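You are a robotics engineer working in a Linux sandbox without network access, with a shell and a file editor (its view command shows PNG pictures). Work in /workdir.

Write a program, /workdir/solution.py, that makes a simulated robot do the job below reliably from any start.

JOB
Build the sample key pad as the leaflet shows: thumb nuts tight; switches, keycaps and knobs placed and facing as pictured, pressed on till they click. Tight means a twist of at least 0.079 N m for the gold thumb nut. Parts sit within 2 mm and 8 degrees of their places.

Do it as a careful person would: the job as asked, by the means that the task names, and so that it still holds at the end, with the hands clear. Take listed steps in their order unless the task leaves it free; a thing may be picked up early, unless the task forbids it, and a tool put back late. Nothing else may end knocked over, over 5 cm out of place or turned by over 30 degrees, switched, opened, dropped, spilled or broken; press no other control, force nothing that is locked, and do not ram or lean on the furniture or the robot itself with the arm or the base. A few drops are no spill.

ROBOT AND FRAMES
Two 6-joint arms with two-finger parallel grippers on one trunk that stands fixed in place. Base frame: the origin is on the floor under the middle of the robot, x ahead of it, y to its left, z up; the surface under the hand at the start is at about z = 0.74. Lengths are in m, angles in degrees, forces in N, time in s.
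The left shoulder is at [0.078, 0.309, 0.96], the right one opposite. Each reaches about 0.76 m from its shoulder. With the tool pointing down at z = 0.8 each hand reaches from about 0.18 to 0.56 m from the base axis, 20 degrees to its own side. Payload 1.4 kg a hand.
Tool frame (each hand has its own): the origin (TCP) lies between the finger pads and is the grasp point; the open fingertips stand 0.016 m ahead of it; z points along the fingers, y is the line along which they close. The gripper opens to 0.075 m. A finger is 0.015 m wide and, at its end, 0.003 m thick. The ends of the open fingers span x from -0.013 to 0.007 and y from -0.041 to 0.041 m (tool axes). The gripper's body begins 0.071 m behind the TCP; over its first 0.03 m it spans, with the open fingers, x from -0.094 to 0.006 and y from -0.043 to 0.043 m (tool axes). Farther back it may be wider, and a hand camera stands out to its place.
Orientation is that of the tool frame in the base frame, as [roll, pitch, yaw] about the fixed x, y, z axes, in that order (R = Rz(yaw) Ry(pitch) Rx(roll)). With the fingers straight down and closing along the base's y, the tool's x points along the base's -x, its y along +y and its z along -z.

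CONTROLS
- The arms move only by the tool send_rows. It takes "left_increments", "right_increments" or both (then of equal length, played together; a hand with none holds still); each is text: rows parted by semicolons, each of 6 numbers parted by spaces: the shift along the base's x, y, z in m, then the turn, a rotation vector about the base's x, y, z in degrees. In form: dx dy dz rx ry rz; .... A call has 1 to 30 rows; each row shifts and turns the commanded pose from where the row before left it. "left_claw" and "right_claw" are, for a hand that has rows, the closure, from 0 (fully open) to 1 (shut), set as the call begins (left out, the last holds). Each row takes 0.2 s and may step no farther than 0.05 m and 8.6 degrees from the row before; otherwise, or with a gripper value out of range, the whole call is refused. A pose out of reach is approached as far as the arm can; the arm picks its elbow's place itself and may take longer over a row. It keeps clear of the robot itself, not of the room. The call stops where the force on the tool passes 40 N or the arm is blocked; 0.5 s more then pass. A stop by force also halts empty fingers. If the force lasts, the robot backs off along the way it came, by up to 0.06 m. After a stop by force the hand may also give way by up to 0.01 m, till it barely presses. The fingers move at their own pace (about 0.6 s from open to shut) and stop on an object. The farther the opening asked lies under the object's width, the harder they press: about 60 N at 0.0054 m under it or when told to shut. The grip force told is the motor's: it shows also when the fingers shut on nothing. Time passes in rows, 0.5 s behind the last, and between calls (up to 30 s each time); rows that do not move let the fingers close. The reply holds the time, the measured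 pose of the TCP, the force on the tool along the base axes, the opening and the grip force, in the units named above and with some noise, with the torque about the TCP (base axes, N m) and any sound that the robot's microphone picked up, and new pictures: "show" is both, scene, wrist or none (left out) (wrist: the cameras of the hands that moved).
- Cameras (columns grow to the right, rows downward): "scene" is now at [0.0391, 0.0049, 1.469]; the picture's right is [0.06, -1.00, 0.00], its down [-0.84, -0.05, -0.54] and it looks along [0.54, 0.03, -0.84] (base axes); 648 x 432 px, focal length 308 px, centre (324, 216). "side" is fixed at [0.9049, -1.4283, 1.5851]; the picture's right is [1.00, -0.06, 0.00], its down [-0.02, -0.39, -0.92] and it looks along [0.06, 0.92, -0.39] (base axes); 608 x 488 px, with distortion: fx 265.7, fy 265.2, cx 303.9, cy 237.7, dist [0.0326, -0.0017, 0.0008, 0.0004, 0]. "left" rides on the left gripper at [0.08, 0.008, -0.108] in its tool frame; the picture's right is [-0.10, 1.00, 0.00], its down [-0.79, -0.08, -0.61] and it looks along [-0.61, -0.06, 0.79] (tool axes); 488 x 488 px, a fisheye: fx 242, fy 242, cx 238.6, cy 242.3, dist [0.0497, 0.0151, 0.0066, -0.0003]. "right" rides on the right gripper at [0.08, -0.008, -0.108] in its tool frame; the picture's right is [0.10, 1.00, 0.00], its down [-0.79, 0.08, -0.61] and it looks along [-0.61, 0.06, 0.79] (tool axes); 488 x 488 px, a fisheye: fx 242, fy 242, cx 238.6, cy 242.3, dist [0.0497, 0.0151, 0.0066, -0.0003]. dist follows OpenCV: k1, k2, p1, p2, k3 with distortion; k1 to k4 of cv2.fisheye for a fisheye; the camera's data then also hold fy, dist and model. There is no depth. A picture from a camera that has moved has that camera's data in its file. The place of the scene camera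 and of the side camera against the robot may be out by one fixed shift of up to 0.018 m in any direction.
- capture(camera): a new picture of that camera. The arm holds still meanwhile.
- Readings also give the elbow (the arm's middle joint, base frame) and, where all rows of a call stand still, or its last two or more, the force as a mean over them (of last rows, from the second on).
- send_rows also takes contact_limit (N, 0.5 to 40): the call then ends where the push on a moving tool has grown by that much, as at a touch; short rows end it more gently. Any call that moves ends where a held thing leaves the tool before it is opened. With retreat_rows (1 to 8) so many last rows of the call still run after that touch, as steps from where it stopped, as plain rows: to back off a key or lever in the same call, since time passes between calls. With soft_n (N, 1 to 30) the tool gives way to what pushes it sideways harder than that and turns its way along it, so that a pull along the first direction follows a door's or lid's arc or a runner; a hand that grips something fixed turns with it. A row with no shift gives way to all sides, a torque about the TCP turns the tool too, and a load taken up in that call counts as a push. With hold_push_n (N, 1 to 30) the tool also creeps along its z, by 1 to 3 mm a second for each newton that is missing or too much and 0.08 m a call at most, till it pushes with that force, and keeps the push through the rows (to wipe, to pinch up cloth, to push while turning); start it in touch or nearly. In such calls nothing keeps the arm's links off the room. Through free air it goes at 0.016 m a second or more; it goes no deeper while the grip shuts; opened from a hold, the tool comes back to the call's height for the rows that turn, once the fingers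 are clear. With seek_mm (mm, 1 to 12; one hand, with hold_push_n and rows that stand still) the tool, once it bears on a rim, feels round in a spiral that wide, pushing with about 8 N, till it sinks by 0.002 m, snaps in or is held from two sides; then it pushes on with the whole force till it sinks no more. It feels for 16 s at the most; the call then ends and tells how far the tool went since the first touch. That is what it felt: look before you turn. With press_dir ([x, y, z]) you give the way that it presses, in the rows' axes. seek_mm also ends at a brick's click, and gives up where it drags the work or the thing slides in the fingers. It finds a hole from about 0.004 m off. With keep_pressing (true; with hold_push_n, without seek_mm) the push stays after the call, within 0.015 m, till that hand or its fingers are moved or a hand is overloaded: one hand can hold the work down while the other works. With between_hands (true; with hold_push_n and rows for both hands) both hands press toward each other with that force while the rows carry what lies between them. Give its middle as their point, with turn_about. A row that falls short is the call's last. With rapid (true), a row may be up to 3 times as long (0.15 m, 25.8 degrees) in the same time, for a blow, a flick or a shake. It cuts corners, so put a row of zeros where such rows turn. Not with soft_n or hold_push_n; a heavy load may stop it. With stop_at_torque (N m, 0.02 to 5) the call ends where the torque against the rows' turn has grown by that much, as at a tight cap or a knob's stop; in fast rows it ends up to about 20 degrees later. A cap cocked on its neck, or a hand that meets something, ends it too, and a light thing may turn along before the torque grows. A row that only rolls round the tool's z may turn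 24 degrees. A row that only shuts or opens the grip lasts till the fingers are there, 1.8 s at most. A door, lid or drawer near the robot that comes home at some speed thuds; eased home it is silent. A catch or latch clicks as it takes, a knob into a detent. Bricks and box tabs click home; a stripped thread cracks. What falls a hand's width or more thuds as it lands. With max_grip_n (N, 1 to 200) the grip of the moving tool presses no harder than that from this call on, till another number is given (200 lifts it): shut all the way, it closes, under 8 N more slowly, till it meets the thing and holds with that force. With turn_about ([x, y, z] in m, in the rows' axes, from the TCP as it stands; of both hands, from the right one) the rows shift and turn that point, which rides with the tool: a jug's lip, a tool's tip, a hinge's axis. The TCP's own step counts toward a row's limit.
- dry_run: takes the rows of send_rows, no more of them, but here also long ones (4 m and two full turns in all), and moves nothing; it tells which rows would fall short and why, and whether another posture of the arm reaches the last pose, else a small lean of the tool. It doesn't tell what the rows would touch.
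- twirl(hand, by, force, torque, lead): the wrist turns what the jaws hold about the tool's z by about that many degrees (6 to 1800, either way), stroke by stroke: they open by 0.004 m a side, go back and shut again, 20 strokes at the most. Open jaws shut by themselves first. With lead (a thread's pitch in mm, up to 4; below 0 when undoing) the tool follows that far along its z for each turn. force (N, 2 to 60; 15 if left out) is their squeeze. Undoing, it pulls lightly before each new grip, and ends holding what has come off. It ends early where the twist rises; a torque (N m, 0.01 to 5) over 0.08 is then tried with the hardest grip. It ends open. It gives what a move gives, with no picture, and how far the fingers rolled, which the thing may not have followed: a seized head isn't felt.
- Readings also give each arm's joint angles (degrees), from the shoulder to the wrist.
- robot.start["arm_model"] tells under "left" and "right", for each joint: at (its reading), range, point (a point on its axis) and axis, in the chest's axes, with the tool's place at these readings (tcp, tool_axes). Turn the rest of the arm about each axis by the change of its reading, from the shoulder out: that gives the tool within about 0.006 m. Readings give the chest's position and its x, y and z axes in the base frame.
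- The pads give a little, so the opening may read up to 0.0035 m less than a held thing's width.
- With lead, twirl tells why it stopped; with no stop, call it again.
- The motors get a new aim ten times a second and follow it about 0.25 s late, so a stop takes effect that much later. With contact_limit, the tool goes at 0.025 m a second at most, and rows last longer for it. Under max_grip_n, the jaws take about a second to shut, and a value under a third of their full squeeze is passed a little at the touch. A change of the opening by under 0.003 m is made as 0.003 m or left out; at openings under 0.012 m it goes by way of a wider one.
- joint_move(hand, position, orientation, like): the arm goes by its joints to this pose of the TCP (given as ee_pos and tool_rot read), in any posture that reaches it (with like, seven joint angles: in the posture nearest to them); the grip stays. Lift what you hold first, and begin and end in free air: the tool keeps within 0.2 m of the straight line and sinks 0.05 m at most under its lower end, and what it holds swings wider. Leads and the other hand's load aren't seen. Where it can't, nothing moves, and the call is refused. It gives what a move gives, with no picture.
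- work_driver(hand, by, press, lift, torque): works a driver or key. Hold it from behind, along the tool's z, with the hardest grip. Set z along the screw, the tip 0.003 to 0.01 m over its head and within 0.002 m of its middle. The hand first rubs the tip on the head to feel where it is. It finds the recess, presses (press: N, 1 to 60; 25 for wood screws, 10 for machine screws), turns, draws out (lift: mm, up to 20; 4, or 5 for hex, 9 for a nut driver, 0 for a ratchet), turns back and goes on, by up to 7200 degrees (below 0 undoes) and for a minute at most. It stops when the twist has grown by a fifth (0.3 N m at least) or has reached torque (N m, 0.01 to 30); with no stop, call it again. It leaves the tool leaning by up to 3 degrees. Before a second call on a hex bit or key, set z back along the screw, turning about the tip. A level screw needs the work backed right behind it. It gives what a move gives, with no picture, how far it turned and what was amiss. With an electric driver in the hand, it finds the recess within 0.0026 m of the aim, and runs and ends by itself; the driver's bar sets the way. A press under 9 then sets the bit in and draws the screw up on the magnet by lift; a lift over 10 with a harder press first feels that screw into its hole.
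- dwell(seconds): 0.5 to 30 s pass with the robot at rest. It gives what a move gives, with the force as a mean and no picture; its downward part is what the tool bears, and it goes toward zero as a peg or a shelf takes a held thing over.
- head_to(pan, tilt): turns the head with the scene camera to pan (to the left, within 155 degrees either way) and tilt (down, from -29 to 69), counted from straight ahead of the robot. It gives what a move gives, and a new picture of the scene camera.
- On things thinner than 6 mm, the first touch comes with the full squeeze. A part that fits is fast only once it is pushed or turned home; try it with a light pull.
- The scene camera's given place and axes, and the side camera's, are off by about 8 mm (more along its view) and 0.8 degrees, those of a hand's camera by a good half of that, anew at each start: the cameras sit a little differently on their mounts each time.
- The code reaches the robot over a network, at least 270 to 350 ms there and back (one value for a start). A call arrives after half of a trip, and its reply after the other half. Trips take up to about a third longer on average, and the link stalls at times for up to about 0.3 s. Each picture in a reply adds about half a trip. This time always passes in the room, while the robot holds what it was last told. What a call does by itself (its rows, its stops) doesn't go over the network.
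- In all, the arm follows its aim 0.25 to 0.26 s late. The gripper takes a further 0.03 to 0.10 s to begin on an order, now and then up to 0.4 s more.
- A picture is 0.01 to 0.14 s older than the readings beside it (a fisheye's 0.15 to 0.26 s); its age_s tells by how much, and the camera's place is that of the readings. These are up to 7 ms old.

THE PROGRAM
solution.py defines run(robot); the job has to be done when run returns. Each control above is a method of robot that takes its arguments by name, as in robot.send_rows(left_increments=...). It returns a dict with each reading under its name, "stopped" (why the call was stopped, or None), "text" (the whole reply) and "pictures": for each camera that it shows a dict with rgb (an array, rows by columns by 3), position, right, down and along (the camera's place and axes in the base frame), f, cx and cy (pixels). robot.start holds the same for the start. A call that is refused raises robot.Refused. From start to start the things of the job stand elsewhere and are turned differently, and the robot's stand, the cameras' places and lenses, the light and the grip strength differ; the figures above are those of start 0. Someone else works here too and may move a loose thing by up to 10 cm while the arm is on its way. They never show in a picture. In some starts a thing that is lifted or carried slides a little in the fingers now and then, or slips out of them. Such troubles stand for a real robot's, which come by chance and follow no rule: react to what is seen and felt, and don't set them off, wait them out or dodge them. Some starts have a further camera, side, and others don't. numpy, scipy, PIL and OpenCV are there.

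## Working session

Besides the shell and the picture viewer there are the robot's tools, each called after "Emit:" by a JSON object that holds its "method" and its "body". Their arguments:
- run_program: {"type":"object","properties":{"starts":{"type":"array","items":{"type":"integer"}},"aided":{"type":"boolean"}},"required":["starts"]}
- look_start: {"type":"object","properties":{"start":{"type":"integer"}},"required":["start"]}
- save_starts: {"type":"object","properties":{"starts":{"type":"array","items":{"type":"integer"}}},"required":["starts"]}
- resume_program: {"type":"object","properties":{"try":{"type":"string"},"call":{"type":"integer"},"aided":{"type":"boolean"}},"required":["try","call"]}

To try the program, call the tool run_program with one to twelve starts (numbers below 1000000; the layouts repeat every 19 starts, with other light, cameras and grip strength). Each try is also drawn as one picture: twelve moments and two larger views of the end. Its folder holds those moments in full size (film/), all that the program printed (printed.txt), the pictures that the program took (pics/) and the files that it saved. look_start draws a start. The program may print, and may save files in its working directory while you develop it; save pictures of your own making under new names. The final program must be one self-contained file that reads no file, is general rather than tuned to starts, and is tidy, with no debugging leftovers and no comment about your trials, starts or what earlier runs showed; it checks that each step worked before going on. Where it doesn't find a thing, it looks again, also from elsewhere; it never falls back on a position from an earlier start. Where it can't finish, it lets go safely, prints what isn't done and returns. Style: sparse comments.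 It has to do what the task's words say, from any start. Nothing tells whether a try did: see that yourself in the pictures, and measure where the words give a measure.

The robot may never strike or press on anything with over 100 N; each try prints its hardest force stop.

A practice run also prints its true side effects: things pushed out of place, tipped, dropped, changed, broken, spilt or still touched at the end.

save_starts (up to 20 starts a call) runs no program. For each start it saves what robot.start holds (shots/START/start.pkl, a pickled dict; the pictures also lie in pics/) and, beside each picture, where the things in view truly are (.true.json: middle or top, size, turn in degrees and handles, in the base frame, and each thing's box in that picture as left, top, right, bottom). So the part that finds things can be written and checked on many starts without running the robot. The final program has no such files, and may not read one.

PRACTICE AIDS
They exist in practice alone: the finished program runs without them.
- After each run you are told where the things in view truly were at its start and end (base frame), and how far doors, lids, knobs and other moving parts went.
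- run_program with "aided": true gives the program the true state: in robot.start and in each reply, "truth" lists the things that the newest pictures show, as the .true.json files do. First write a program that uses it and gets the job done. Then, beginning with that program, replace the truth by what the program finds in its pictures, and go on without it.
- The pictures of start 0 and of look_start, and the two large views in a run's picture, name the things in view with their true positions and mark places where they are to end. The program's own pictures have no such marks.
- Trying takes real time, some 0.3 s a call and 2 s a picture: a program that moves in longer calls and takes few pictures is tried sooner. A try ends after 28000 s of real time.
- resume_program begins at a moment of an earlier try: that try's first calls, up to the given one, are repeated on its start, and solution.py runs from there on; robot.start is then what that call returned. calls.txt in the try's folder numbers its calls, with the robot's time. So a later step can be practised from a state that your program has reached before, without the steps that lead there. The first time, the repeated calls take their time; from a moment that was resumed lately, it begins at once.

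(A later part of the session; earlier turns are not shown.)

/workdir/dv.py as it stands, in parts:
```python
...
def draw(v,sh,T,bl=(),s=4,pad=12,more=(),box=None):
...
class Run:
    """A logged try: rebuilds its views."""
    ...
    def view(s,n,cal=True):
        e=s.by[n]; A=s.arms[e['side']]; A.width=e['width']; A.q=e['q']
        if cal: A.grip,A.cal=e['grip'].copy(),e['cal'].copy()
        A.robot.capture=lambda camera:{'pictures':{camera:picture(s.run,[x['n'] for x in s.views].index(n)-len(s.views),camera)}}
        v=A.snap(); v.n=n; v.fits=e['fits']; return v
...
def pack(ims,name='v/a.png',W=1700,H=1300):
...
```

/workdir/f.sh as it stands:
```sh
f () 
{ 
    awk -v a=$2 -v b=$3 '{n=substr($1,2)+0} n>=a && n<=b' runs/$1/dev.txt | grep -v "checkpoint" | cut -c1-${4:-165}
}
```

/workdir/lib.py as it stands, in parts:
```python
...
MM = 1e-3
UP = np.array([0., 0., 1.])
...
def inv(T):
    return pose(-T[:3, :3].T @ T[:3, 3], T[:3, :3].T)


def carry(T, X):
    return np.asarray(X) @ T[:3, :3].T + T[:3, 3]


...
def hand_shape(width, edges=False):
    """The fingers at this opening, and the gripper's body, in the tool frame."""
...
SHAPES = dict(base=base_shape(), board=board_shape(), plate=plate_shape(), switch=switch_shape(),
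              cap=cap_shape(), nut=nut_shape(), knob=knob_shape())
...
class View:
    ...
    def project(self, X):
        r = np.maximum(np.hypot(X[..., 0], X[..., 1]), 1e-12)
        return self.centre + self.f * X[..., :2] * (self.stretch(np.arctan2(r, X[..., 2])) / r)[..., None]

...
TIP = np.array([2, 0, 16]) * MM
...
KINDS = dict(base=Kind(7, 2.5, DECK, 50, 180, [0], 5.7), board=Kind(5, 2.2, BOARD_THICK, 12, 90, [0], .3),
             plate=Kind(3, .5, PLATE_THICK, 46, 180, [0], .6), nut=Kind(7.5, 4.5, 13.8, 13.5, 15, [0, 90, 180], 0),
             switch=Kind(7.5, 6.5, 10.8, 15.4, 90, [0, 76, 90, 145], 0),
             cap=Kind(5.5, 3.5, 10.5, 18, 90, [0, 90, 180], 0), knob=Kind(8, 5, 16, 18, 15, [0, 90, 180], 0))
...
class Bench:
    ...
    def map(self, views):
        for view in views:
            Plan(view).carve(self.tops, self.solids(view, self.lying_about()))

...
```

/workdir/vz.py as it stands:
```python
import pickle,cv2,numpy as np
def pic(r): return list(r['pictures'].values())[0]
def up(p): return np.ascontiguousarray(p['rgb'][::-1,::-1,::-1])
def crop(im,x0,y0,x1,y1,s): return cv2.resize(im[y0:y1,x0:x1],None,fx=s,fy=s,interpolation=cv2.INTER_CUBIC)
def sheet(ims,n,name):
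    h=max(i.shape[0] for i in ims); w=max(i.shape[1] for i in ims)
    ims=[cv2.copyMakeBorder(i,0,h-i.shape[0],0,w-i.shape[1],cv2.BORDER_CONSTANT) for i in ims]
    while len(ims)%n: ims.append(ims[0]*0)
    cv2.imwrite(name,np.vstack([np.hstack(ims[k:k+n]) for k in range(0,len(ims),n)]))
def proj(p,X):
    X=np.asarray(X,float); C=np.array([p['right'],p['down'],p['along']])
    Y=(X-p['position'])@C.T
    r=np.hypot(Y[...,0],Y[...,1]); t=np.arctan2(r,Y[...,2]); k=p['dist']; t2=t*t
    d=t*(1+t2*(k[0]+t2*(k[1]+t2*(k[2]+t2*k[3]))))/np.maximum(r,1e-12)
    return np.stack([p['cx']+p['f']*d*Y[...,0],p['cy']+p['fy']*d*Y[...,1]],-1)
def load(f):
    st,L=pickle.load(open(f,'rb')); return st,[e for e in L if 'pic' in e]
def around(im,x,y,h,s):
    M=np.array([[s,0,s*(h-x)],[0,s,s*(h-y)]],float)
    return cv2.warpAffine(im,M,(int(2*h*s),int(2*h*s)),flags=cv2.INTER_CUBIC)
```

Emit:
{"method": "run_program", "body": {"starts": [65,72,59,62,75,61,64,73,58,69], "aided": true}}

```text
start 65: the program ran to its end; ended at 400 s after 217 calls; force stops 0; side effects: none; picture: runs/043_start65/film.png
truly, at the start (base frame, m): key pad base middle [0.435, 0.22, 0.755], turned 152.0 degrees; key pad board middle [0.413, 0.471, 0.76], turned 90.0 degrees; switch plate middle [0.522, 0.455, 0.758], turned -106.0 degrees; gold thumb nut middle [0.314, 0.15, 0.747], turned -112.0 degrees; plain silver knob middle [0.591, 0.312, 0.748], turned 174.0 degrees; gold thumb nut middle [0.344, -0.067, 0.747], turned 173.0 degrees; plain silver knob middle [0.622, 0.093, 0.748], turned 5.0 degrees; red key switch middle [0.543, 0.12, 0.748], turned -37.0 degrees; brown key switch middle [0.428, 0.328, 0.748], turned 112.0 degrees; blue key switch middle [0.561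, -0.135, 0.748], turned -147.0 degrees; yellow key switch middle [0.384, -0.055, 0.747], turned -89.0 degrees; white back keycap middle [0.475, -0.104, 0.745], turned -24.0 degrees; green play keycap middle [0.359, 0.055, 0.745], turned 114.0 degrees; orange pause keycap middle [0.484, 0.066, 0.745], turned -14.0 degrees; grey skip keycap middle [0.578, 0.253, 0.745], turned -161.0 degrees; corroded grey battery middle [0.56, -0.31, 0.766], turned -90.0 degrees
truly, at the end (base frame, m): key pad base middle [0.377, 0.239, 0.755], turned 105.0 degrees; key pad board middle [0.413, 0.471, 0.76], turned 90.0 degrees; switch plate middle [0.522, 0.455, 0.758], turned -106.0 degrees; gold thumb nut middle [0.314, 0.15, 0.747], turned -112.0 degrees; plain silver knob middle [0.591, 0.312, 0.748], turned 174.0 degrees; gold thumb nut middle [0.456, 0.135, 0.747], turned 176.0 degrees; plain silver knob middle [0.622, 0.093, 0.748], turned 5.0 degrees; red key switch middle [0.543, 0.12, 0.748], turned -37.0 degrees; brown key switch middle [0.428, 0.328, 0.748], turned 112.0 degrees; blue key switch middle [0.561, -0.135, 0.748], turned -147.0 degrees; yellow key switch middle [0.354, 0.032, 0.748], turned -83.0 degrees; white back keycap middle [0.475, -0.104, 0.745], turned -24.0 degrees; green play keycap middle [0.501, 0.001, 0.745], turned 59.0 degrees; orange pause keycap middle [0.548, 0.044, 0.745], turned -77.0 degrees; grey skip keycap middle [0.578, 0.253, 0.745], turned -161.0 degrees; battery cover middle [0.445, -0.515, 0.82], turned -90.0 degrees
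Stopped: something is in the way of the base ('base', None, 0)
calls 217 pictures 87 sim 399.8 MB 198 cpu 48 real 475

start 72: the program ran to its end; ended at 2059 s after 1039 calls; force stops 1, the hardest at 40 N; side effects: none; picture: runs/043_start72/film.png
truly, at the start (base frame, m): key pad base middle [0.48, 0.035, 0.755], turned -90.0 degrees; key pad board middle [0.353, 0.051, 0.75], turned -86.0 degrees; switch plate middle [0.498, 0.27, 0.753], turned -89.0 degrees; gold thumb nut middle [0.604, 0.081, 0.747], turned 94.0 degrees; plain silver knob middle [0.548, -0.137, 0.748], turned -4.0 degrees; gold thumb nut middle [0.253, -0.211, 0.747], turned 141.0 degrees; plain silver knob middle [0.5, -0.226, 0.748], turned -9.0 degrees; red key switch middle [0.567, -0.352, 0.748], turned 100.0 degrees; brown key switch middle [0.294, 0.057, 0.748], turned 110.0 degrees; blue key switch middle [0.466, -0.159, 0.748], turned -19.0 degrees; yellow key switch middle [0.597, -0.228, 0.748], turned -96.0 degrees; white back keycap middle [0.586, 0.036, 0.745], turned -116.0 degrees; green play keycap middle [0.428, -0.029, 0.745], turned 22.0 degrees; orange pause keycap middle [0.419, 0.09, 0.745], turned 137.0 degrees; grey skip keycap middle [0.629, -0.005, 0.745], turned -140.0 degrees; battery cover middle [0.445, -0.715, 0.82], turned -90.0 degrees
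truly, at the end (base frame, m): key pad base middle [0.332, -0.006, 0.755], turned -99.0 degrees; key pad board middle [0.332, -0.006, 0.766], turned -99.0 degrees; switch plate middle [0.333, -0.006, 0.76], turned -99.0 degrees; gold thumb nut middle [0.346, 0.078, 0.77], turned 55.0 degrees; plain silver knob middle [0.548, -0.137, 0.748], turned -4.0 degrees; gold thumb nut middle [0.318, -0.09, 0.77], turned -94.0 degrees; plain silver knob middle [0.5, -0.226, 0.748], turned -9.0 degrees; red key switch middle [0.342, 0.052, 0.766], turned 171.0 degrees; brown key switch middle [0.339, 0.033, 0.766], turned 80.0 degrees; blue key switch middle [0.336, 0.014, 0.766], turned 80.0 degrees; yellow key switch middle [0.543, -0.222, 0.748], turned 75.0 degrees; white back keycap middle [0.586, 0.036, 0.745], turned -116.0 degrees; green play keycap middle [0.428, -0.029, 0.745], turned 22.0 degrees; orange pause keycap middle [0.419, 0.09, 0.745], turned 137.0 degrees; grey skip keycap middle [0.629, -0.005, 0.745], turned -140.0 degrees; corroded grey battery middle [0.56, -0.51, 0.766], turned -90.0 degrees
Stopped: no hand can get at the yellow switch ('switch', 'yellow', -0.8499999999999943)
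calls 1039 pictures 459 sim 2059.1 MB 193 cpu 146 real 2265

start 59: the program ran to its end; ended at 1253 s after 614 calls; force stops 0; side effects: none; picture: runs/043_start59/film.png
truly, at the start (base frame, m): key pad base middle [0.49, 0.041, 0.755], turned -95.0 degrees; key pad board middle [0.358, 0.063, 0.755], turned 120.0 degrees; switch plate middle [0.533, 0.252, 0.758], turned -93.0 degrees; gold thumb nut middle [0.465, 0.166, 0.747], turned 82.0 degrees; plain silver knob middle [0.233, -0.081, 0.748], turned 71.0 degrees; gold thumb nut middle [0.551, 0.016, 0.747], turned 142.0 degrees; plain silver knob middle [0.582, -0.036, 0.748], turned 60.0 degrees; red key switch middle [0.56, -0.14, 0.748], turned 76.0 degrees; brown key switch middle [0.283, -0.228, 0.748], turned 21.0 degrees; blue key switch middle [0.254, -0.137, 0.748], turned 173.0 degrees; yellow key switch middle [0.569, -0.241, 0.748], turned -118.0 degrees; white back keycap middle [0.378, 0.091, 0.745], turned 129.0 degrees; green play keycap middle [0.325, -0.115, 0.745], turned -11.0 degrees; orange pause keycap middle [0.575, 0.085, 0.745], turned -74.0 degrees; grey skip keycap middle [0.411, 0.034, 0.745], turned 72.0 degrees
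truly, at the end (base frame, m): key pad base middle [0.323, -0.052, 0.755], turned -87.0 degrees; key pad board middle [0.323, -0.052, 0.766], turned -87.0 degrees; switch plate middle [0.322, -0.051, 0.76], turned -87.0 degrees; gold thumb nut middle [0.318, 0.033, 0.77], turned -170.0 degrees; plain silver knob middle [0.324, -0.08, 0.773], turned -5.0 degrees; gold thumb nut middle [0.328, -0.136, 0.77], turned -114.0 degrees; plain silver knob middle [0.326, -0.108, 0.773], turned -24.0 degrees; red key switch middle [0.319, 0.007, 0.766], turned -176.0 degrees; brown key switch middle [0.32, -0.012, 0.766], turned 4.0 degrees; blue key switch middle [0.321, -0.031, 0.766], turned -177.0 degrees; yellow key switch middle [0.322, -0.05, 0.766], turned -86.0 degrees; white back keycap middle [0.319, 0.007, 0.775], turned -87.0 degrees; green play keycap middle [0.32, -0.012, 0.775], turned -87.0 degrees; orange pause keycap middle [0.321, -0.031, 0.775], turned 95.0 degrees; grey skip keycap middle [0.322, -0.05, 0.775], turned -86.0 degrees; corroded grey battery middle [0.56, -0.51, 0.766], turned -90.0 degrees
calls 614 pictures 209 sim 1253.2 MB 176 cpu 69 real 1468

start 62: the program ran to its end; ended at 1482 s after 697 calls; force stops 0; side effects: none; picture: runs/043_start62/film.png
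truly, at the start (base frame, m): key pad base middle [0.549, -0.017, 0.755], turned -175.0 degrees; key pad board middle [0.347, -0.017, 0.75], turned -46.0 degrees; switch plate middle [0.493, 0.251, 0.758], turned -72.0 degrees; gold thumb nut middle [0.49, -0.09, 0.747], turned -151.0 degrees; plain silver knob middle [0.559, -0.346, 0.748], turned -26.0 degrees; gold thumb nut middle [0.541, -0.139, 0.747], turned 42.0 degrees; plain silver knob middle [0.614, -0.135, 0.748], turned -61.0 degrees; red key switch middle [0.699, -0.229, 0.748], turned -24.0 degrees; brown key switch middle [0.486, -0.277, 0.748], turned -167.0 degrees; blue key switch middle [0.518, 0.043, 0.748], turned 142.0 degrees; yellow key switch middle [0.598, -0.254, 0.748], turned 108.0 degrees; white back keycap middle [0.475, -0.329, 0.745], turned 124.0 degrees; green play keycap middle [0.291, -0.061, 0.745], turned 151.0 degrees; orange pause keycap middle [0.52, -0.217, 0.745], turned -102.0 degrees; grey skip keycap middle [0.561, -0.177, 0.745], turned 135.0 degrees; battery cover middle [0.445, -0.715, 0.82], turned -90.0 degrees
truly, at the end (base frame, m): key pad base middle [0.333, -0.003, 0.755], turned 99.0 degrees; key pad board middle [0.334, -0.003, 0.766], turned 99.0 degrees; switch plate middle [0.334, -0.004, 0.76], turned 99.0 degrees; gold thumb nut middle [0.347, -0.087, 0.77], turned -138.0 degrees; plain silver knob middle [0.324, 0.052, 0.773], turned -12.0 degrees; gold thumb nut middle [0.32, 0.081, 0.77], turned -104.0 degrees; plain silver knob middle [0.329, 0.024, 0.773], turned 40.0 degrees; red key switch middle [0.344, -0.061, 0.766], turned -171.0 degrees; brown key switch middle [0.34, -0.042, 0.766], turned 99.0 degrees; blue key switch middle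 [0.337, -0.023, 0.766], turned -170.0 degrees; yellow key switch middle [0.334, -0.005, 0.766], turned -170.0 degrees; white back keycap middle [0.344, -0.061, 0.775], turned 99.0 degrees; green play keycap middle [0.34, -0.042, 0.775], turned 98.0 degrees; orange pause keycap middle [0.337, -0.023, 0.775], turned -80.0 degrees; grey skip keycap middle [0.334, -0.005, 0.775], turned 100.0 degrees; corroded grey battery middle [0.56, -0.51, 0.766], turned -90.0 degrees
calls 697 pictures 248 sim 1482.0 MB 177 cpu 90 real 1733

start 75: the program ran to its end; ended at 301 s after 144 calls; force stops 0; side effects: wkey plate is still touched; picture: runs/043_start75/film.png
truly, at the start (base frame, m): key pad base middle [0.305, 0.241, 0.755], turned -46.0 degrees; key pad board middle [0.342, 0.038, 0.75], turned -152.0 degrees; switch plate middle [0.488, 0.266, 0.752], turned -86.0 degrees; gold thumb nut middle [0.489, 0.076, 0.747], turned -26.0 degrees; plain silver knob middle [0.373, -0.119, 0.748], turned -146.0 degrees; gold thumb nut middle [0.289, -0.073, 0.747], turned 110.0 degrees; plain silver knob middle [0.293, -0.219, 0.748], turned 144.0 degrees; red key switch middle [0.496, -0.021, 0.748], turned -132.0 degrees; blue key switch middle [0.541, -0.22, 0.748], turned -1.0 degrees; yellow key switch middle [0.465, -0.056, 0.748], turned -75.0 degrees; white back keycap middle [0.583, -0.17, 0.745], turned -106.0 degrees; green play keycap middle [0.619, -0.254, 0.745], turned -42.0 degrees; orange pause keycap middle [0.368, -0.229, 0.745], turned 167.0 degrees; grey skip keycap middle [0.553, -0.297, 0.745], turned -142.0 degrees; battery cover middle [0.445, -0.715, 0.82], turned -90.0 degrees; corroded grey battery middle [0.56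, -0.51, 0.766], turned -90.0 degrees
truly, at the end (base frame, m): key pad base middle [0.323, -0.003, 0.755], turned -75.0 degrees; key pad board middle [0.323, -0.004, 0.766], turned -76.0 degrees; switch plate middle [0.487, 0.267, 0.77], turned -86.0 degrees; gold thumb nut middle [0.489, 0.076, 0.747], turned -26.0 degrees; plain silver knob middle [0.373, -0.119, 0.748], turned -146.0 degrees; gold thumb nut middle [0.289, -0.073, 0.747], turned 110.0 degrees; plain silver knob middle [0.293, -0.219, 0.748], turned 144.0 degrees; red key switch middle [0.496, -0.021, 0.748], turned -132.0 degrees; brown key switch middle [0.628, -0.161, 0.748], turned 176.0 degrees; blue key switch middle [0.541, -0.22, 0.748], turned -1.0 degrees; yellow key switch middle [0.465, -0.056, 0.748], turned -75.0 degrees; white back keycap middle [0.583, -0.17, 0.745], turned -106.0 degrees; green play keycap middle [0.619, -0.254, 0.745], turned -42.0 degrees; orange pause keycap middle [0.368, -0.229, 0.745], turned 167.0 degrees; grey skip keycap middle [0.553, -0.297, 0.745], turned -142.0 degrees; leaflet middle [0.744, 0.079, 0.873], turned -90.0 degrees
2112, in main
    job.build()
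    ~~~~~~~~~^^
  File "solution.py", line 1633, in build
    self.step(*self.steps[0])
    ~~~~~~~~~^^^^^^^^^^^^^^^^
  File "solution.py", line 2055, in new
    r = old(self, *a, **k)
  File "solution.py", line 1652, in step
    self.thread(arm, seat)
    ~~~~~~~~~~~^^^^^^^^^^^
  File "solution.py", line 1779, in thread
    sides = [self.base.T @ seat @ pose([0, y, .026]) for y in (-.045, .045)]
             ~~~~~~~~~~~~^~~~~~
ValueError: matmul: Input operand 1 does not have enough dimensions (has 0, gufunc core with signature (n?,k),(k,m?)->(n?,m?) requires 1)

calls 144 pictures 77 sim 300.4 MB 181 cpu 59 real 359

start 61: the program ran to its end; ended at 1420 s after 707 calls; force stops 0; side effects: none; picture: runs/043_start61/film.png
truly, at the start (base frame, m): key pad base middle [0.48, 0.135, 0.755], turned -90.0 degrees; key pad board middle [0.393, 0.345, 0.753], turned 26.0 degrees; switch plate middle [0.53, 0.36, 0.758], turned -90.0 degrees; gold thumb nut middle [0.601, -0.184, 0.747], turned 32.0 degrees; plain silver knob middle [0.6, 0.168, 0.748], turned -76.0 degrees; gold thumb nut middle [0.34, 0.165, 0.747], turned -59.0 degrees; plain silver knob middle [0.488, -0.144, 0.748], turned 105.0 degrees; red key switch middle [0.508, -0.014, 0.748], turned -140.0 degrees; brown key switch middle [0.394, 0.168, 0.748], turned -75.0 degrees; blue key switch middle [0.406, -0.008, 0.752], turned -12.0 degrees; yellow key switch middle [0.533, 0.23, 0.748], turned -142.0 degrees; white back keycap middle [0.34, 0.117, 0.745], turned 156.0 degrees; green play keycap middle [0.363, 0.043, 0.745], turned -159.0 degrees; orange pause keycap middle [0.616, -0.047, 0.745], turned -33.0 degrees; grey skip keycap middle [0.625, -0.146, 0.745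], turned 170.0 degrees; corroded grey battery middle [0.56, -0.41, 0.766], turned -90.0 degrees
truly, at the end (base frame, m): key pad base middle [0.318, -0.015, 0.755], turned -91.0 degrees; key pad board middle [0.318, -0.015, 0.766], turned -91.0 degrees; switch plate middle [0.318, -0.014, 0.76], turned -91.0 degrees; gold thumb nut middle [0.316, -0.1, 0.77], turned 127.0 degrees; plain silver knob middle [0.6, 0.168, 0.748], turned -76.0 degrees; gold thumb nut middle [0.32, 0.07, 0.77], turned -39.0 degrees; plain silver knob middle [0.488, -0.144, 0.748], turned 105.0 degrees; brown key switch middle [0.318, 0.025, 0.766], turned 179.0 degrees; blue key switch middle [0.318, 0.006, 0.766], turned -92.0 degrees; yellow key switch middle [0.318, -0.013, 0.766], turned 90.0 degrees; white back keycap middle [0.319, 0.044, 0.775], turned -90.0 degrees; green play keycap middle [0.318, 0.025, 0.775], turned -90.0 degrees; orange pause keycap middle [0.704, -0.02, 0.745], turned 176.0 degrees; grey skip keycap middle [0.625, -0.146, 0.745], turned 170.0 degrees; battery cover middle [0.445, -0.615, 0.82], turned -90.0 degrees; red thumb nut middle [0.445, -0.672, 0.842], turned -90.0 degrees
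Stopped: no hand can get at the orange cap ('cap', 'orange', -19.9)
calls 707 pictures 289 sim 1419.7 MB 182 cpu 93 real 1536

start 64: the program ran to its end; ended at 1516 s after 752 calls; force stops 0; side effects: none; picture: runs/043_start64/film.png
truly, at the start (base frame, m): key pad base middle [0.524, 0.117, 0.755], turned -2.0 degrees; key pad board middle [0.339, 0.186, 0.75], turned 95.0 degrees; switch plate middle [0.524, 0.264, 0.758], turned -93.0 degrees; gold thumb nut middle [0.649, -0.028, 0.747], turned 103.0 degrees; plain silver knob middle [0.444, -0.034, 0.748], turned 36.0 degrees; gold thumb nut middle [0.581, -0.228, 0.747], turned -99.0 degrees; plain silver knob middle [0.532, -0.161, 0.748], turned 17.0 degrees; red key switch middle [0.275, 0.034, 0.748], turned -54.0 degrees; brown key switch middle [0.619, 0.056, 0.748], turned -172.0 degrees; blue key switch middle [0.656, -0.254, 0.748], turned 60.0 degrees; yellow key switch middle [0.7, -0.274, 0.748], turned -60.0 degrees; white back keycap middle [0.402, 0.007, 0.745], turned 97.0 degrees; green play keycap middle [0.371, -0.136, 0.745], turned 79.0 degrees; orange pause keycap middle [0.564, 0.014, 0.745], turned 9.0 degrees; grey skip keycap middle [0.546, -0.257, 0.745], turned -66.0 degrees; corroded grey battery middle [0.56, -0.51, 0.766], turned -90.0 degrees
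truly, at the end (base frame, m): key pad base middle [0.328, -0.016, 0.755], turned -91.0 degrees; key pad board middle [0.327, -0.017, 0.766], turned -91.0 degrees; switch plate middle [0.327, -0.015, 0.76], turned -92.0 degrees; gold thumb nut middle [0.33, 0.069, 0.77], turned 75.0 degrees; plain silver knob middle [0.327, -0.045, 0.773], turned -102.0 degrees; gold thumb nut middle [0.326, -0.101, 0.77], turned -111.0 degrees; plain silver knob middle [0.326, -0.073, 0.773], turned -6.0 degrees; red key switch middle [0.329, 0.043, 0.766], turned -92.0 degrees; blue key switch middle [0.328, 0.004, 0.766], turned 88.0 degrees; yellow key switch middle [0.327, -0.015, 0.766], turned -1.0 degrees; white back keycap middle [0.329, 0.043, 0.775], turned -92.0 degrees; green play keycap middle [0.328, 0.024, 0.775], turned -93.0 degrees; orange pause keycap middle [0.328, 0.004, 0.775], turned -93.0 degrees; grey skip keycap middle [0.327, -0.015, 0.775], turned -93.0 degrees; battery cover middle [0.445, -0.715, 0.82], turned -90.0 degrees; corroded grey battery middle [0.56, -0.51, 0.766], turned -90.0 degrees
calls 752 pictures 279 sim 1516.2 MB 184 cpu 101 real 1778

start 73: the program ran to its end; ended at 2696 s after 1054 calls; force stops 0; side effects: none; picture: runs/043_start73/film.png
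truly, at the start (base frame, m): key pad base middle [0.318, 0.029, 0.755], turned -74.0 degrees; key pad board middle [0.381, 0.377, 0.76], turned 36.0 degrees; switch plate middle [0.53, 0.36, 0.758], turned -90.0 degrees; gold thumb nut middle [0.539, 0.147, 0.747], turned 29.0 degrees; plain silver knob middle [0.439, 0.085, 0.748], turned -115.0 degrees; gold thumb nut middle [0.466, 0.163, 0.747], turned -123.0 degrees; plain silver knob middle [0.533, 0.188, 0.748], turned 27.0 degrees; red key switch middle [0.48, 0.037, 0.748], turned 175.0 degrees; brown key switch middle [0.561, -0.092, 0.748], turned -39.0 degrees; blue key switch middle [0.507, -0.167, 0.748], turned -148.0 degrees; yellow key switch middle [0.334, 0.231, 0.748], turned -109.0 degrees; white back keycap middle [0.71, -0.059, 0.745], turned 137.0 degrees; green play keycap middle [0.582, -0.004, 0.745], turned -47.0 degrees; orange pause keycap middle [0.606, 0.169, 0.745], turned 100.0 degrees; grey skip keycap middle [0.436, -0.211, 0.745], turned -133.0 degrees; corroded grey battery middle [0.56, -0.41, 0.766], turned -90.0 degrees
truly, at the end (base frame, m): key pad base middle [0.322, 0.042, 0.755], turned -90.0 degrees; key pad board middle [0.321, 0.042, 0.766], turned -90.0 degrees; switch plate middle [0.321, 0.042, 0.76], turned -90.0 degrees; gold thumb nut middle [0.321, -0.043, 0.77], turned -26.0 degrees; plain silver knob middle [0.439, 0.085, 0.748], turned -115.0 degrees; plain silver knob middle [0.533, 0.188, 0.748], turned 27.0 degrees; red key switch middle [0.321, 0.1, 0.766], turned 178.0 degrees; brown key switch middle [0.321, 0.081, 0.766], turned -90.0 degrees; blue key switch middle [0.321, 0.062, 0.766], turned 180.0 degrees; yellow key switch middle [0.321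, 0.043, 0.766], turned 89.0 degrees; white back keycap middle [0.726, -0.049, 0.745], turned 166.0 degrees; green play keycap middle [0.582, -0.004, 0.745], turned -47.0 degrees; orange pause keycap middle [0.606, 0.169, 0.745], turned 100.0 degrees; grey skip keycap middle [0.436, -0.211, 0.745], turned -133.0 degrees; battery cover middle [0.445, -0.615, 0.82], turned -90.0 degrees; red thumb nut middle [0.445, -0.672, 0.842], turned -90.0 degrees
Stopped: cannot find the white cap ('cap', 'white', -58.0)
calls 1054 pictures 557 sim 2696.2 MB 211 cpu 977 real 3144

start 58: the program ran to its end; ended at 1725 s after 690 calls; force stops 0; side effects: none; picture: runs/043_start58/film.png
truly, at the start (base frame, m): key pad base middle [0.376, 0.066, 0.755], turned -3.0 degrees; key pad board middle [0.398, 0.402, 0.753], turned 88.0 degrees; switch plate middle [0.488, 0.346, 0.746], turned -92.0 degrees; gold thumb nut middle [0.504, 0.207, 0.747], turned 48.0 degrees; plain silver knob middle [0.533, -0.024, 0.748], turned -116.0 degrees; gold thumb nut middle [0.559, -0.092, 0.747], turned 26.0 degrees; plain silver knob middle [0.339, -0.196, 0.748], turned 109.0 degrees; red key switch middle [0.585, -0.186, 0.748], turned -145.0 degrees; blue key switch middle [0.533, 0.132, 0.748], turned 81.0 degrees; yellow key switch middle [0.444, 0.183, 0.748], turned 158.0 degrees; white back keycap middle [0.268, -0.198, 0.745], turned 121.0 degrees; green play keycap middle [0.405, 0.253, 0.745], turned 6.0 degrees; orange pause keycap middle [0.382, 0.195, 0.745], turned 136.0 degrees; grey skip keycap middle [0.36, -0.009, 0.745], turned -54.0 degrees; leaflet middle [0.755, 0.146, 0.873], turned -92.0 degrees
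truly, at the end (base frame, m): key pad base middle [0.319, -0.001, 0.755], turned -90.0 degrees; key pad board middle [0.32, 0.0, 0.766], turned -90.0 degrees; switch plate middle [0.32, 0.0, 0.76], turned -90.0 degrees; gold thumb nut middle [0.32, 0.084, 0.77], turned 87.0 degrees; plain silver knob middle [0.32, -0.056, 0.773], turned 167.0 degrees; gold thumb nut middle [0.319, -0.086, 0.77], turned 162.0 degrees; plain silver knob middle [0.32, -0.028, 0.773], turned -166.0 degrees; yellow key switch middle [0.32, 0.001, 0.766], turned -1.0 degrees; white back keycap middle [0.32, 0.058, 0.775], turned -91.0 degrees; green play keycap middle [0.32, 0.039, 0.775], turned -92.0 degrees; orange pause keycap middle [0.32, 0.02, 0.775], turned 91.0 degrees; grey skip keycap middle [0.32, 0.001, 0.775], turned -91.0 degrees; battery cover middle [0.445, -0.615, 0.82], turned -90.0 degrees; red thumb nut middle [0.445, -0.672, 0.842], turned -90.0 degrees; small backup supply middle [0.445, -0.645, 0.791], turned -90.0 degrees; corroded grey battery middle [0.56, -0.41, 0.766], turned -90.0 degrees
calls 690 pictures 215 sim 1724.5 MB 170 cpu 72 real 2170

start 69: the program ran to its end; ended at 1267 s after 617 calls; force stops 0; side effects: none; picture: runs/043_start69/film.png
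truly, at the start (base frame, m): key pad base middle [0.378, 0.059, 0.755], turned 46.0 degrees; key pad board middle [0.389, 0.292, 0.752], turned -90.0 degrees; switch plate middle [0.503, 0.262, 0.755], turned -97.0 degrees; gold thumb nut middle [0.596, 0.16, 0.747], turned 173.0 degrees; plain silver knob middle [0.517, -0.237, 0.748], turned -66.0 degrees; gold thumb nut middle [0.618, -0.241, 0.747], turned -166.0 degrees; plain silver knob middle [0.479, -0.06, 0.748], turned 107.0 degrees; red key switch middle [0.538, 0.057, 0.748], turned 9.0 degrees; brown key switch middle [0.664, -0.22, 0.748], turned -95.0 degrees; blue key switch middle [0.348, -0.247, 0.748], turned -175.0 degrees; yellow key switch middle [0.571, -0.312, 0.748], turned -121.0 degrees; white back keycap middle [0.288, -0.12, 0.745], turned -137.0 degrees; green play keycap middle [0.599, -0.204, 0.745], turned -100.0 degrees; orange pause keycap middle [0.367, -0.105, 0.745], turned 165.0 degrees; grey skip keycap middle [0.274, -0.259, 0.745], turned 127.0 degrees; corroded grey battery middle [0.56, -0.51, 0.766], turned -90.0 degrees
truly, at the end (base frame, m): key pad base middle [0.315, 0.003, 0.755], turned -91.0 degrees; key pad board middle [0.315, 0.004, 0.766], turned -91.0 degrees; switch plate middle [0.315, 0.004, 0.76], turned -91.0 degrees; gold thumb nut middle [0.317, 0.088, 0.77], turned -139.0 degrees; plain silver knob middle [0.314, -0.052, 0.773], turned -66.0 degrees; gold thumb nut middle [0.313, -0.082, 0.77], turned -69.0 degrees; plain silver knob middle [0.314, -0.024, 0.773], turned 64.0 degrees; red key switch middle [0.316, 0.062, 0.766], turned -92.0 degrees; brown key switch middle [0.316, 0.043, 0.766], turned -91.0 degrees; blue key switch middle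 [0.315, 0.024, 0.766], turned 179.0 degrees; yellow key switch middle [0.315, 0.005, 0.766], turned 179.0 degrees; white back keycap middle [0.316, 0.062, 0.775], turned -91.0 degrees; green play keycap middle [0.316, 0.043, 0.775], turned -92.0 degrees; orange pause keycap middle [0.315, 0.024, 0.775], turned -91.0 degrees; grey skip keycap middle [0.315, 0.005, 0.775], turned -90.0 degrees; battery cover middle [0.445, -0.715, 0.82], turned -90.0 degrees
calls 617 pictures 213 sim 1266.7 MB 171 cpu 79 real 1455
```

```bash
cd /workdir; python3 sm.py 043 7 | cut -c1-330; sort -k2 -n /tmp/mem.txt | tail -1
```

```text
start 58 (L1) 1724s OK grips 20 | 1p 2p 3p/-1.6,-1.5(16) 62p/1.6,1.6(34) 2p/24N 4p/18N 3p/18N 2p/18N 2p/10N 2p/18N 2p/18N 2p/10N 2p/18N 3p/10N
      [273 709s] STUCK the gold nut does not go in x3
start 59 (L2) 1253s OK grips 25 | 1p 1p 3p/-1.1,-1.2(21) 3p/1.4,1.7(18) 2p/24N 4p/18N 3p/24N 2p/5N 2p/24N 2p/10N 2p/18N 3p/18N 3p/10N 2p/18N
start 61 (L4) 1420s BAD 10 [('plain silver knob', array([-188.,  279.,   -7.]), 15.0, 0), ('plain silver knob', array([126., 172.,  -7.]), 196.0, 0), ('orange pause keycap', array([ -2., 386., -10.]), 267.0, 0), ('grey s grips 14 | 2p 3p 3p/-1.5,-1.7(17) 2p/1.6,1.6(17) 2p/18N 2p/24N 5p/18N 2p/24N 2p/18N 2p/24N
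      [423 934s] grip False w 0.0 x2
      [444 976s] confirm orange cap False pics 4 q 0.38 moved [0. 0. 0. 0. 0. 0.] 
      [444 976s] SEARCH orange cap 
      [455 995s] grip False w 0.0 x3
      [486 1038s] confirm orange cap False pics 4 q 0.45 moved [0. 0. 0. 0. 0. 0.] 
      [486 1038s] SEARCH orange cap 
      [502 1079s] grip False w 0.0 
start 62 (L5) 1482s OK grips 24 | 1p 3p 16p/-1.7,-1.9(18) 3p/1.5,1.8(15) 2p/18N 23p/18N 2p/18N 2p/24N 2p/18N 2p/18N 2p/18N 2p/24N 2p/18N 2p/18N
      [202 417s] STUCK the right wrist cannot turn there 
      [206 425s] STUCK something is in the way of the gold nut 
      [319 746s] grip False w 0.0 
      [413 918s] STUCK the brown switch does not go in 
      [617 1322s] grip False w 0.0 
start 64 (L7) 1516s OK grips 25 | 2p 2p 4p/-1.5,-1.7(19) 10p/-1.5,-1.6(18) 7p/18N 3p 2p/18N 3p/18N 2p/18N 2p/18N 2p/10N 2p/24N 3p/24N 3p/24N
      [106 225s] STUCK the board does not go over the studs x2
      [184 362s] grip False w 0.0 x4
      [303 622s] SEARCH gold nut 
      [372 733s] STUCK the right wrist cannot turn there 
start 65 (L8) 400s no final grips 10 | 
      [78 163s] >> send_rows stopped in row 9 (left hand): the held thing left the tool; the commanded pose is now t 
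      [79 164s] STUCK the left arm was stopped on its way 
      [79 164s] SEARCH base 
      [100 198s] STUCK something is in the way of the base x7
      [208 381s] STOPPED something is in the way of the base 
start 69 (L12) 1267s OK grips 25 | 2p 2p 5p/-1.4,-1.9(20) 13p/1.6,1.6(16) 2p/24N 3p/18N 2p/10N 2p/18N 2p/18N 2p/18N 2p/18N 2p/18N 2p/24N 2p/24N
      [240 508s] STUCK the right wrist cannot turn there x2
      [454 955s] confirm white cap False pics 4 q 0.02 moved [0. 0. 0. 0. 0. 0.] 
      [454 955s] SEARCH white cap 
start 72 (L15) 2059s BAD 10 [('plain silver knob', array([ 96., 234.,  -7.]), 95.0, 0), ('plain silver knob', array([191., 200.,  -7.]), 90.0, 0), ('white back keycap', array([-81., 244., -10.]), -17.0, 0), ('green play k grips 16 | 2p 1p 6p/-1.3,-1.9(19) 44p/1.5,1.6(24) 11p/24N 2p/24N 2p/24N
      [357 778s] STUCK the gold nut does not go in x2
      [492 1153s] grip False w 2.9 
      [502 1173s] grip False w 0.0 
      [591 1325s] SEARCH blue switch 
      [634 1400s] >> send_rows stopped in row 2 (right hand): the force on the tool passed its limit at 40 N (the re 
      [635 1401s] grip False w 0.0 
      [642 1408s] confirm blue switch False pics 4 q 0.00 moved [0. 0. 0. 0. 0. 0.] 
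start 73 (L16) 2696s BAD 10 [('plain silver knob', array([-43., 117.,  -7.]), -25.0, 0), ('plain silver knob', array([-146.,  211.,   -7.]), 117.0, 0), ('white back keycap', array([ 91., 404., -10.]), 256.0, 0), ('green p grips 10 | 2p 1p 2p/-1.4,-1.8(15) 2p/-1.8,-2.0(21) 2p/24N 2p/10N 2p/18N 2p/18N
      [280 635s] grip False w 0.0 
      [288 649s] grip False w 2.6 
      [344 766s] grip False w 0.0 x2
      [356 784s] STUCK no hand can get at the white cap 
      [356 784s] SEARCH white cap 
      [452 1042s] STUCK cannot find the white cap 
      [452 1042s] SEARCH white cap 
start 75 (L18) 300s no final grips 4 | 1p
      [115 250s] confirm board False pics 4 q 0.13 moved [0. 0. 0. 0. 0. 0.] 
      [115 250s] SEARCH board 
      ValueError: matmul: Input operand 1 does not have enough dimensions (has 0, gufunc core with signature (n?,k), 
```

```bash
cd /workdir; pkill -f "sleep 60"
. ./f.sh; f 043_start65 43 112 200 | grep -v "held q" | head -60
```

```text
[43 100s]   confirm green cap True pics 1 q 0.72 moved [-0.5  1.9 -0.7  0.2 -0.2 -0.9]
[45 104s]   grip miss [ 1.  -1.4 -1. ] q 0.55
[48 107s]   grip True w 16.9 off [-1.4  0.2  0.7  0.3  0.1 -1.1]
[55 119s]   confirm green cap True pics 1 q 0.64 moved [-0.8 -1.3 -0.   0.1  0.  -0.5]
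[55 119s]   put green cap [-2.1 -1.4 -0.   0.1  0.  -0.4]
[55 119s] site [0.32 0.  ] -90.0 ['gold nut']
[55 119s] plan gold nut tilt 0 left at [327. -70. 760.] swing 54 tilt 0 clash 0 via left at [442. 136. 760.] swing 23 tilt 0
[58 130s]   confirm gold nut True pics 1 q 0.78 moved [ 2.6  0.9  0.2 -0.1 -0.  -1.8]
[60 133s]   grip miss [ 0.7  2.1 -1.7] q 0.46
[63 136s]   grip True w 12.7 off [-2.  -0.1  2.   0.4  3.4  0. ]
[70 148s]   confirm gold nut True pics 1 q 0.71 moved [-2.1 -0.7  0.2 -0.  -0.  -4.5]
[70 148s]   put gold nut [-2.4 -0.9  0.2 -0.  -0.  -4.3]
[70 148s] site [0.32 0.  ] -90.0 []
[70 148s] plan base tilt 0 left at [419. 220. 758.] swing -15 tilt 0 clash 0 direct
[72 153s]   confirm base True pics 1 q 0.78 moved [ 1.  -1.3 -0.4  0.2 -0.4  0.1]
[74 156s]   grip miss [ 0.7 -0.3  0.2] q 0.72
[77 160s]   grip True w 48.8 off [-0.8 -0.1 -0.  -0.4  0.1 -0. ]
[78 163s]    >> send_rows stopped in row 9 (left hand): the held thing left the tool; the commanded pose is now the measured one
[79 164s]   STUCK the left arm was stopped on its way
[79 164s]   SEARCH base
[82 167s]   found base [0.41 0.15 0.76] tilt 18 [([0.421, 0.143, 0.763], 134.0, 19)]
[82 167s] === STEP base None 0
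[82 167s] site [0.32 0.  ] -90.0 []
[82 167s] plan base tilt 18 left at [404. 142. 766.] swing -21 tilt 18 clash 7 direct
[84 171s]   confirm base True pics 1 q 0.76 moved [-1.2  0.   1.1 -0.2 -0.  -0.3]
[94 186s]   grip miss [ 0.8  1.1 -1.9] q 0.70
[97 190s]   grip True w 48.8 off [ 0.2 -0.2  2.  -0.9  0.2  0.2]
[100 198s]   STUCK something is in the way of the base
[108 212s]   confirm base True pics 1 q 0.78 moved [-0.7  0.5  2.8  0.4  0.1  0. ]
[108 212s]   put base [-1.1  0.9  2.8  0.4  0.1 -0.1]
[108 212s] === STEP base None 0
[108 212s] site [0.32 0.  ] -90.0 []
[108 212s] plan base tilt 0 left at [360. 237. 759.] swing -63 tilt 0 clash 0 direct
[110 214s]   confirm base True pics 1 q 0.82 moved [-1.1  0.9 -0.4 -0.1 -0.1 -0.2]
[112 218s]   grip miss [0.9 0.2 0. ] q 0.77
```

```bash
cd /workdir; . ./f.sh; f 043_start75 100 150 200 | grep -v "held q" | head -30; echo; f 043_start61 415 520 170 | grep -v "held q" | head -40
```

```text
[109 228s] bearings right [-1.1  -0.14  0.69 -0.48  0.74  0.01] missing [] sightings 93 misfit [ 3.13 16.48]
[109 228s] plan board tilt 0 left at [430.  20. 757.] swing -54 tilt 0 clash 0 direct
[115 250s]   confirm board False pics 4 q 0.13 moved [0. 0. 0. 0. 0. 0.]
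[115 250s]   SEARCH board
[118 256s]   found board [0.41 0.06 0.74] tilt 1 [([0.399, 0.073, 0.75], -91.0, 0)]
[118 256s] plan board tilt 1 left at [406.  35. 758.] swing -54 tilt 1 clash 0 direct
[120 261s]   confirm board True pics 1 q 0.79 moved [ 0.9 -2.4 -0.1 -0.2  0.2 -0.4]
[122 264s]   grip miss [-0.  -0.4 -1.4] q 0.77
[125 268s]   grip True w 10.7 off [ 0.  -0.1  1.1 -0.3 -0.  -0.1]
[129 275s]     pad ('q 0.72', array([-1.2,  1.6,  0.3,  0.2, -0.2, -0. ]))
[129 275s]   sight  layer [0. 0. 0.] part [  1.8 -46.3  25.9  -0.6  -0.   -0. ]
[131 280s]   peck aim [0. 0. 0.] landed [ 0.3  0.3 -0.2] over rim -3.3 Fz 0.5
[137 288s]   checked board False q 0.79 [ 0.  -0.  -0.  -0.6  0.  -0.1] [([0.323, -0.004, 0.766], -76.0, 0)] [([0.323, -0.003, 0.755], -75.0, 0)]
[137 288s] === STEP plate None 0
[137 288s] plan plate tilt 4 left at [499. 252. 766.] swing -80 tilt 10 clash 68 direct
[139 293s]   confirm plate True pics 1 q 0.72 moved [-0.9  0.4 -0.2 -0.9  0.1  0. ]
[141 296s]   grip miss [-0.2 -0.9 -0.9] q 0.66
[144 300s]   grip True w 45.5 off [-1.  -0.2  0.5 -0.6 -0.  -0.4]
[144 300s] Traceback (most recent call last):

[416 923s]   confirm orange cap True pics 1 q 0.66 moved [0.3 2.1 0.1 0.2 0.  0.8]
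[422 932s]   grip miss [-0.5 -0.7 -1.5] q 0.64
[423 934s]   grip False w 0.0
[425 937s] plan orange cap tilt 0 left at [609. -34. 758.] swing 0 tilt 41 clash 0 via left at [ 480. -179.  759.] swing 18 tilt 42
[429 950s]   confirm orange cap True pics 2 q 0.70 moved [-7.4  7.6  0.4 -0.3  0.  -0.1]
[429 950s] plan orange cap tilt 0 left at [606. -24. 758.] swing 0 tilt 41 clash 0 via left at [439. 152. 759.] swing 21 tilt 42
[431 953s]   confirm orange cap True pics 1 q 0.70 moved [ 2.   3.  -0.  -0.1 -0.1 -1.1]
[435 959s]   grip miss [0.3 1.6 0.5] q 0.82
[436 960s]   grip False w 0.0
[438 964s] plan orange cap tilt 0 right at [608. -32. 758.] swing 32 tilt 41 clash 0 via right at [ 488. -193.  759.] swing 75 tilt 42
[444 976s]   confirm orange cap False pics 4 q 0.38 moved [0. 0. 0. 0. 0. 0.]
[444 976s]   SEARCH orange cap
[450 986s]   found orange cap [ 0.63 -0.04  0.75] tilt 0 [([0.624, -0.056, 0.745], 13.0, 0)]
[450 986s] plan orange cap tilt 0 right at [619. -42. 759.] swing -10 tilt 41 clash 0 via right at [ 479. -184.  759.] swing -15 tilt 42
[452 990s]   confirm orange cap True pics 1 q 0.66 moved [-2.4  1.1 -0.3  0.1  0.2  1.8]
[454 994s]   grip miss [-1.7 -1.6 -1.3] q 0.67
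[455 995s]   grip False w 0.0
[457 998s] plan orange cap tilt 0 right at [613. -42. 758.] swing -24 tilt 41 clash 0 via right at [ 479. -182.  759.] swing -30 tilt 42
[460 1001s]   confirm orange cap True pics 2 q 0.76 moved [ 24.4   6.3   0.5  -0.1  -0.1 -24.4]
[460 1001s] plan orange cap tilt 0 right at [635. -30. 758.] swing -18 tilt 41 clash 0 via right at [ 479. -186.  759.] swing 0 tilt 42
[462 1004s]   confirm orange cap True pics 1 q 0.88 moved [ 3.6 -1.2  0.1  0.1  0.1 -0.7]
[466 1010s]   grip miss [ 1.1 -0.7 -1.2] q 0.82
[467 1012s]   grip False w 0.0
[469 1015s] plan orange cap tilt 0 right at [635. -29. 757.] swing -34 tilt 49 clash 0 via right at [ 476. -184.  758.] swing -15 tilt 50
[473 1018s]   confirm orange cap True pics 3 q 0.76 moved [ 7.8  7.2  0.5 -0.6 -0.7 60.6]
[473 1018s] plan orange cap tilt 0 right at [647. -34. 758.] swing 27 tilt 49 clash 0 via right at [ 476. -184.  758.] swing -15 tilt 50
[476 1025s]   confirm orange cap True pics 2 q 0.71 moved [-3.  -3.7 -0.3  0.2 -0.2 -1.8]
[478 1029s]   grip miss [ 1.5 -0.1  1.2] q 0.74
[479 1031s]   grip False w 0.0
[481 1034s] plan orange cap tilt 0 right at [647. -36. 757.] swing 12 tilt 41 clash 0 via right at [ 479. -182.  759.] swing -30 tilt 42
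[486 1038s]   confirm orange cap False pics 4 q 0.45 moved [0. 0. 0. 0. 0. 0.]
[486 1038s]   SEARCH orange cap
[494 1057s]   found orange cap [0.67 0.   0.75] tilt 0 [([0.668, -0.015, 0.745], -88.0, 0)]
[494 1057s] plan orange cap tilt 0 right at [660.  -1. 758.] swing -7 tilt 50 clash 0 via right at [ 477. -181.  758.] swing -30 tilt 50
[497 1071s]   confirm orange cap True pics 1 q 0.84 moved [ 2.1 -0.7 -0.4  0.  -0.  -0.7]
[501 1078s]   grip miss [ 0.6 -1.  -1. ] q 0.81
[502 1079s]   grip False w 0.0
[504 1083s]   STUCK cannot get hold of the orange cap
[504 1083s] === STEP cap orange -19.9
[504 1083s] plan orange cap tilt 0 left at [660.   5. 757.] swing 15 tilt 49 clash 0 via left at [ 491. -173.  758.] swing -57 tilt 50
```

```bash
cd /workdir; cat > g1.py <<'EOF'
# g1.py run n n ...: pictures near the fingers with fits and the hand model
from dv import *
import sys
R=Run(sys.argv[1]); ims=[]
for n in map(int,sys.argv[2:]):
    n=max(k for k in R.by if k<=n); v=R.view(n); e=R.by[n]; F=v.fits
    uv=v.project(carry(v.arm.grip,TIP)); box=np.r_[uv-[55,50],uv+[55,45]]
    hs=hand_shape(e['width'],edges=True)
    im=draw(v,hs,v.arm.grip,[],s=4,box=box,more=[(SHAPES[f[0]],f[2],v.hand) for f in F[-1:]])
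    s=''
    if F: d=inv(v.arm.grip)@F[-1][2]; s='%.2f %s'%(F[-1][3],(carry(d,KINDS[F[-1][0]].middle*MM*UP)/MM).round(1))
    cv2.putText(im,'%d %s'%(n,s),(3,16),0,.55,(255,255,255),1); ims.append(im)
pack(ims,W=1770)
EOF
python3 g1.py 043_start61 422 435 454 466 478 501 429 462; grep -h "grip \(True\|False\)\|  *plan\| plan" runs/043_*/dev.txt | awk '/ plan /{p=$0} /grip (True|False)/{split(p,a," "); for(i in a) ; match(p,/swing -?[0-9]+ tilt [0-9]+/); t=substr(p,RSTART,RLENGTH); split(t,b," "); k=(p~/cap/)?"cap":(p~/switch/)?"switch":(p~/nut/)?"nut":(p~/knob/)?"knob":"long"; r=($0~/True/)?"ok":"FAIL"; c[k" "int((b[4]+4)/7)*7" "r]++} END{for(k in c) print k,c[k]}' | sort -k1,1 -k2n
```

```text
cap 0 FAIL 1
cap 0 ok 31
cap 14 ok 3
cap 28 ok 3
cap 42 FAIL 4
cap 49 FAIL 9
knob 0 ok 10
knob 28 ok 4
long 0 ok 26
long 7 ok 3
long 14 ok 9
long 21 ok 2
long 28 ok 1
nut 0 ok 26
nut 28 ok 6
nut 42 FAIL 1
nut 49 FAIL 3
nut 49 ok 1
switch 0 FAIL 6
switch 0 ok 32
switch 14 ok 4
switch 28 ok 6
switch 42 FAIL 2
switch 42 ok 6
```

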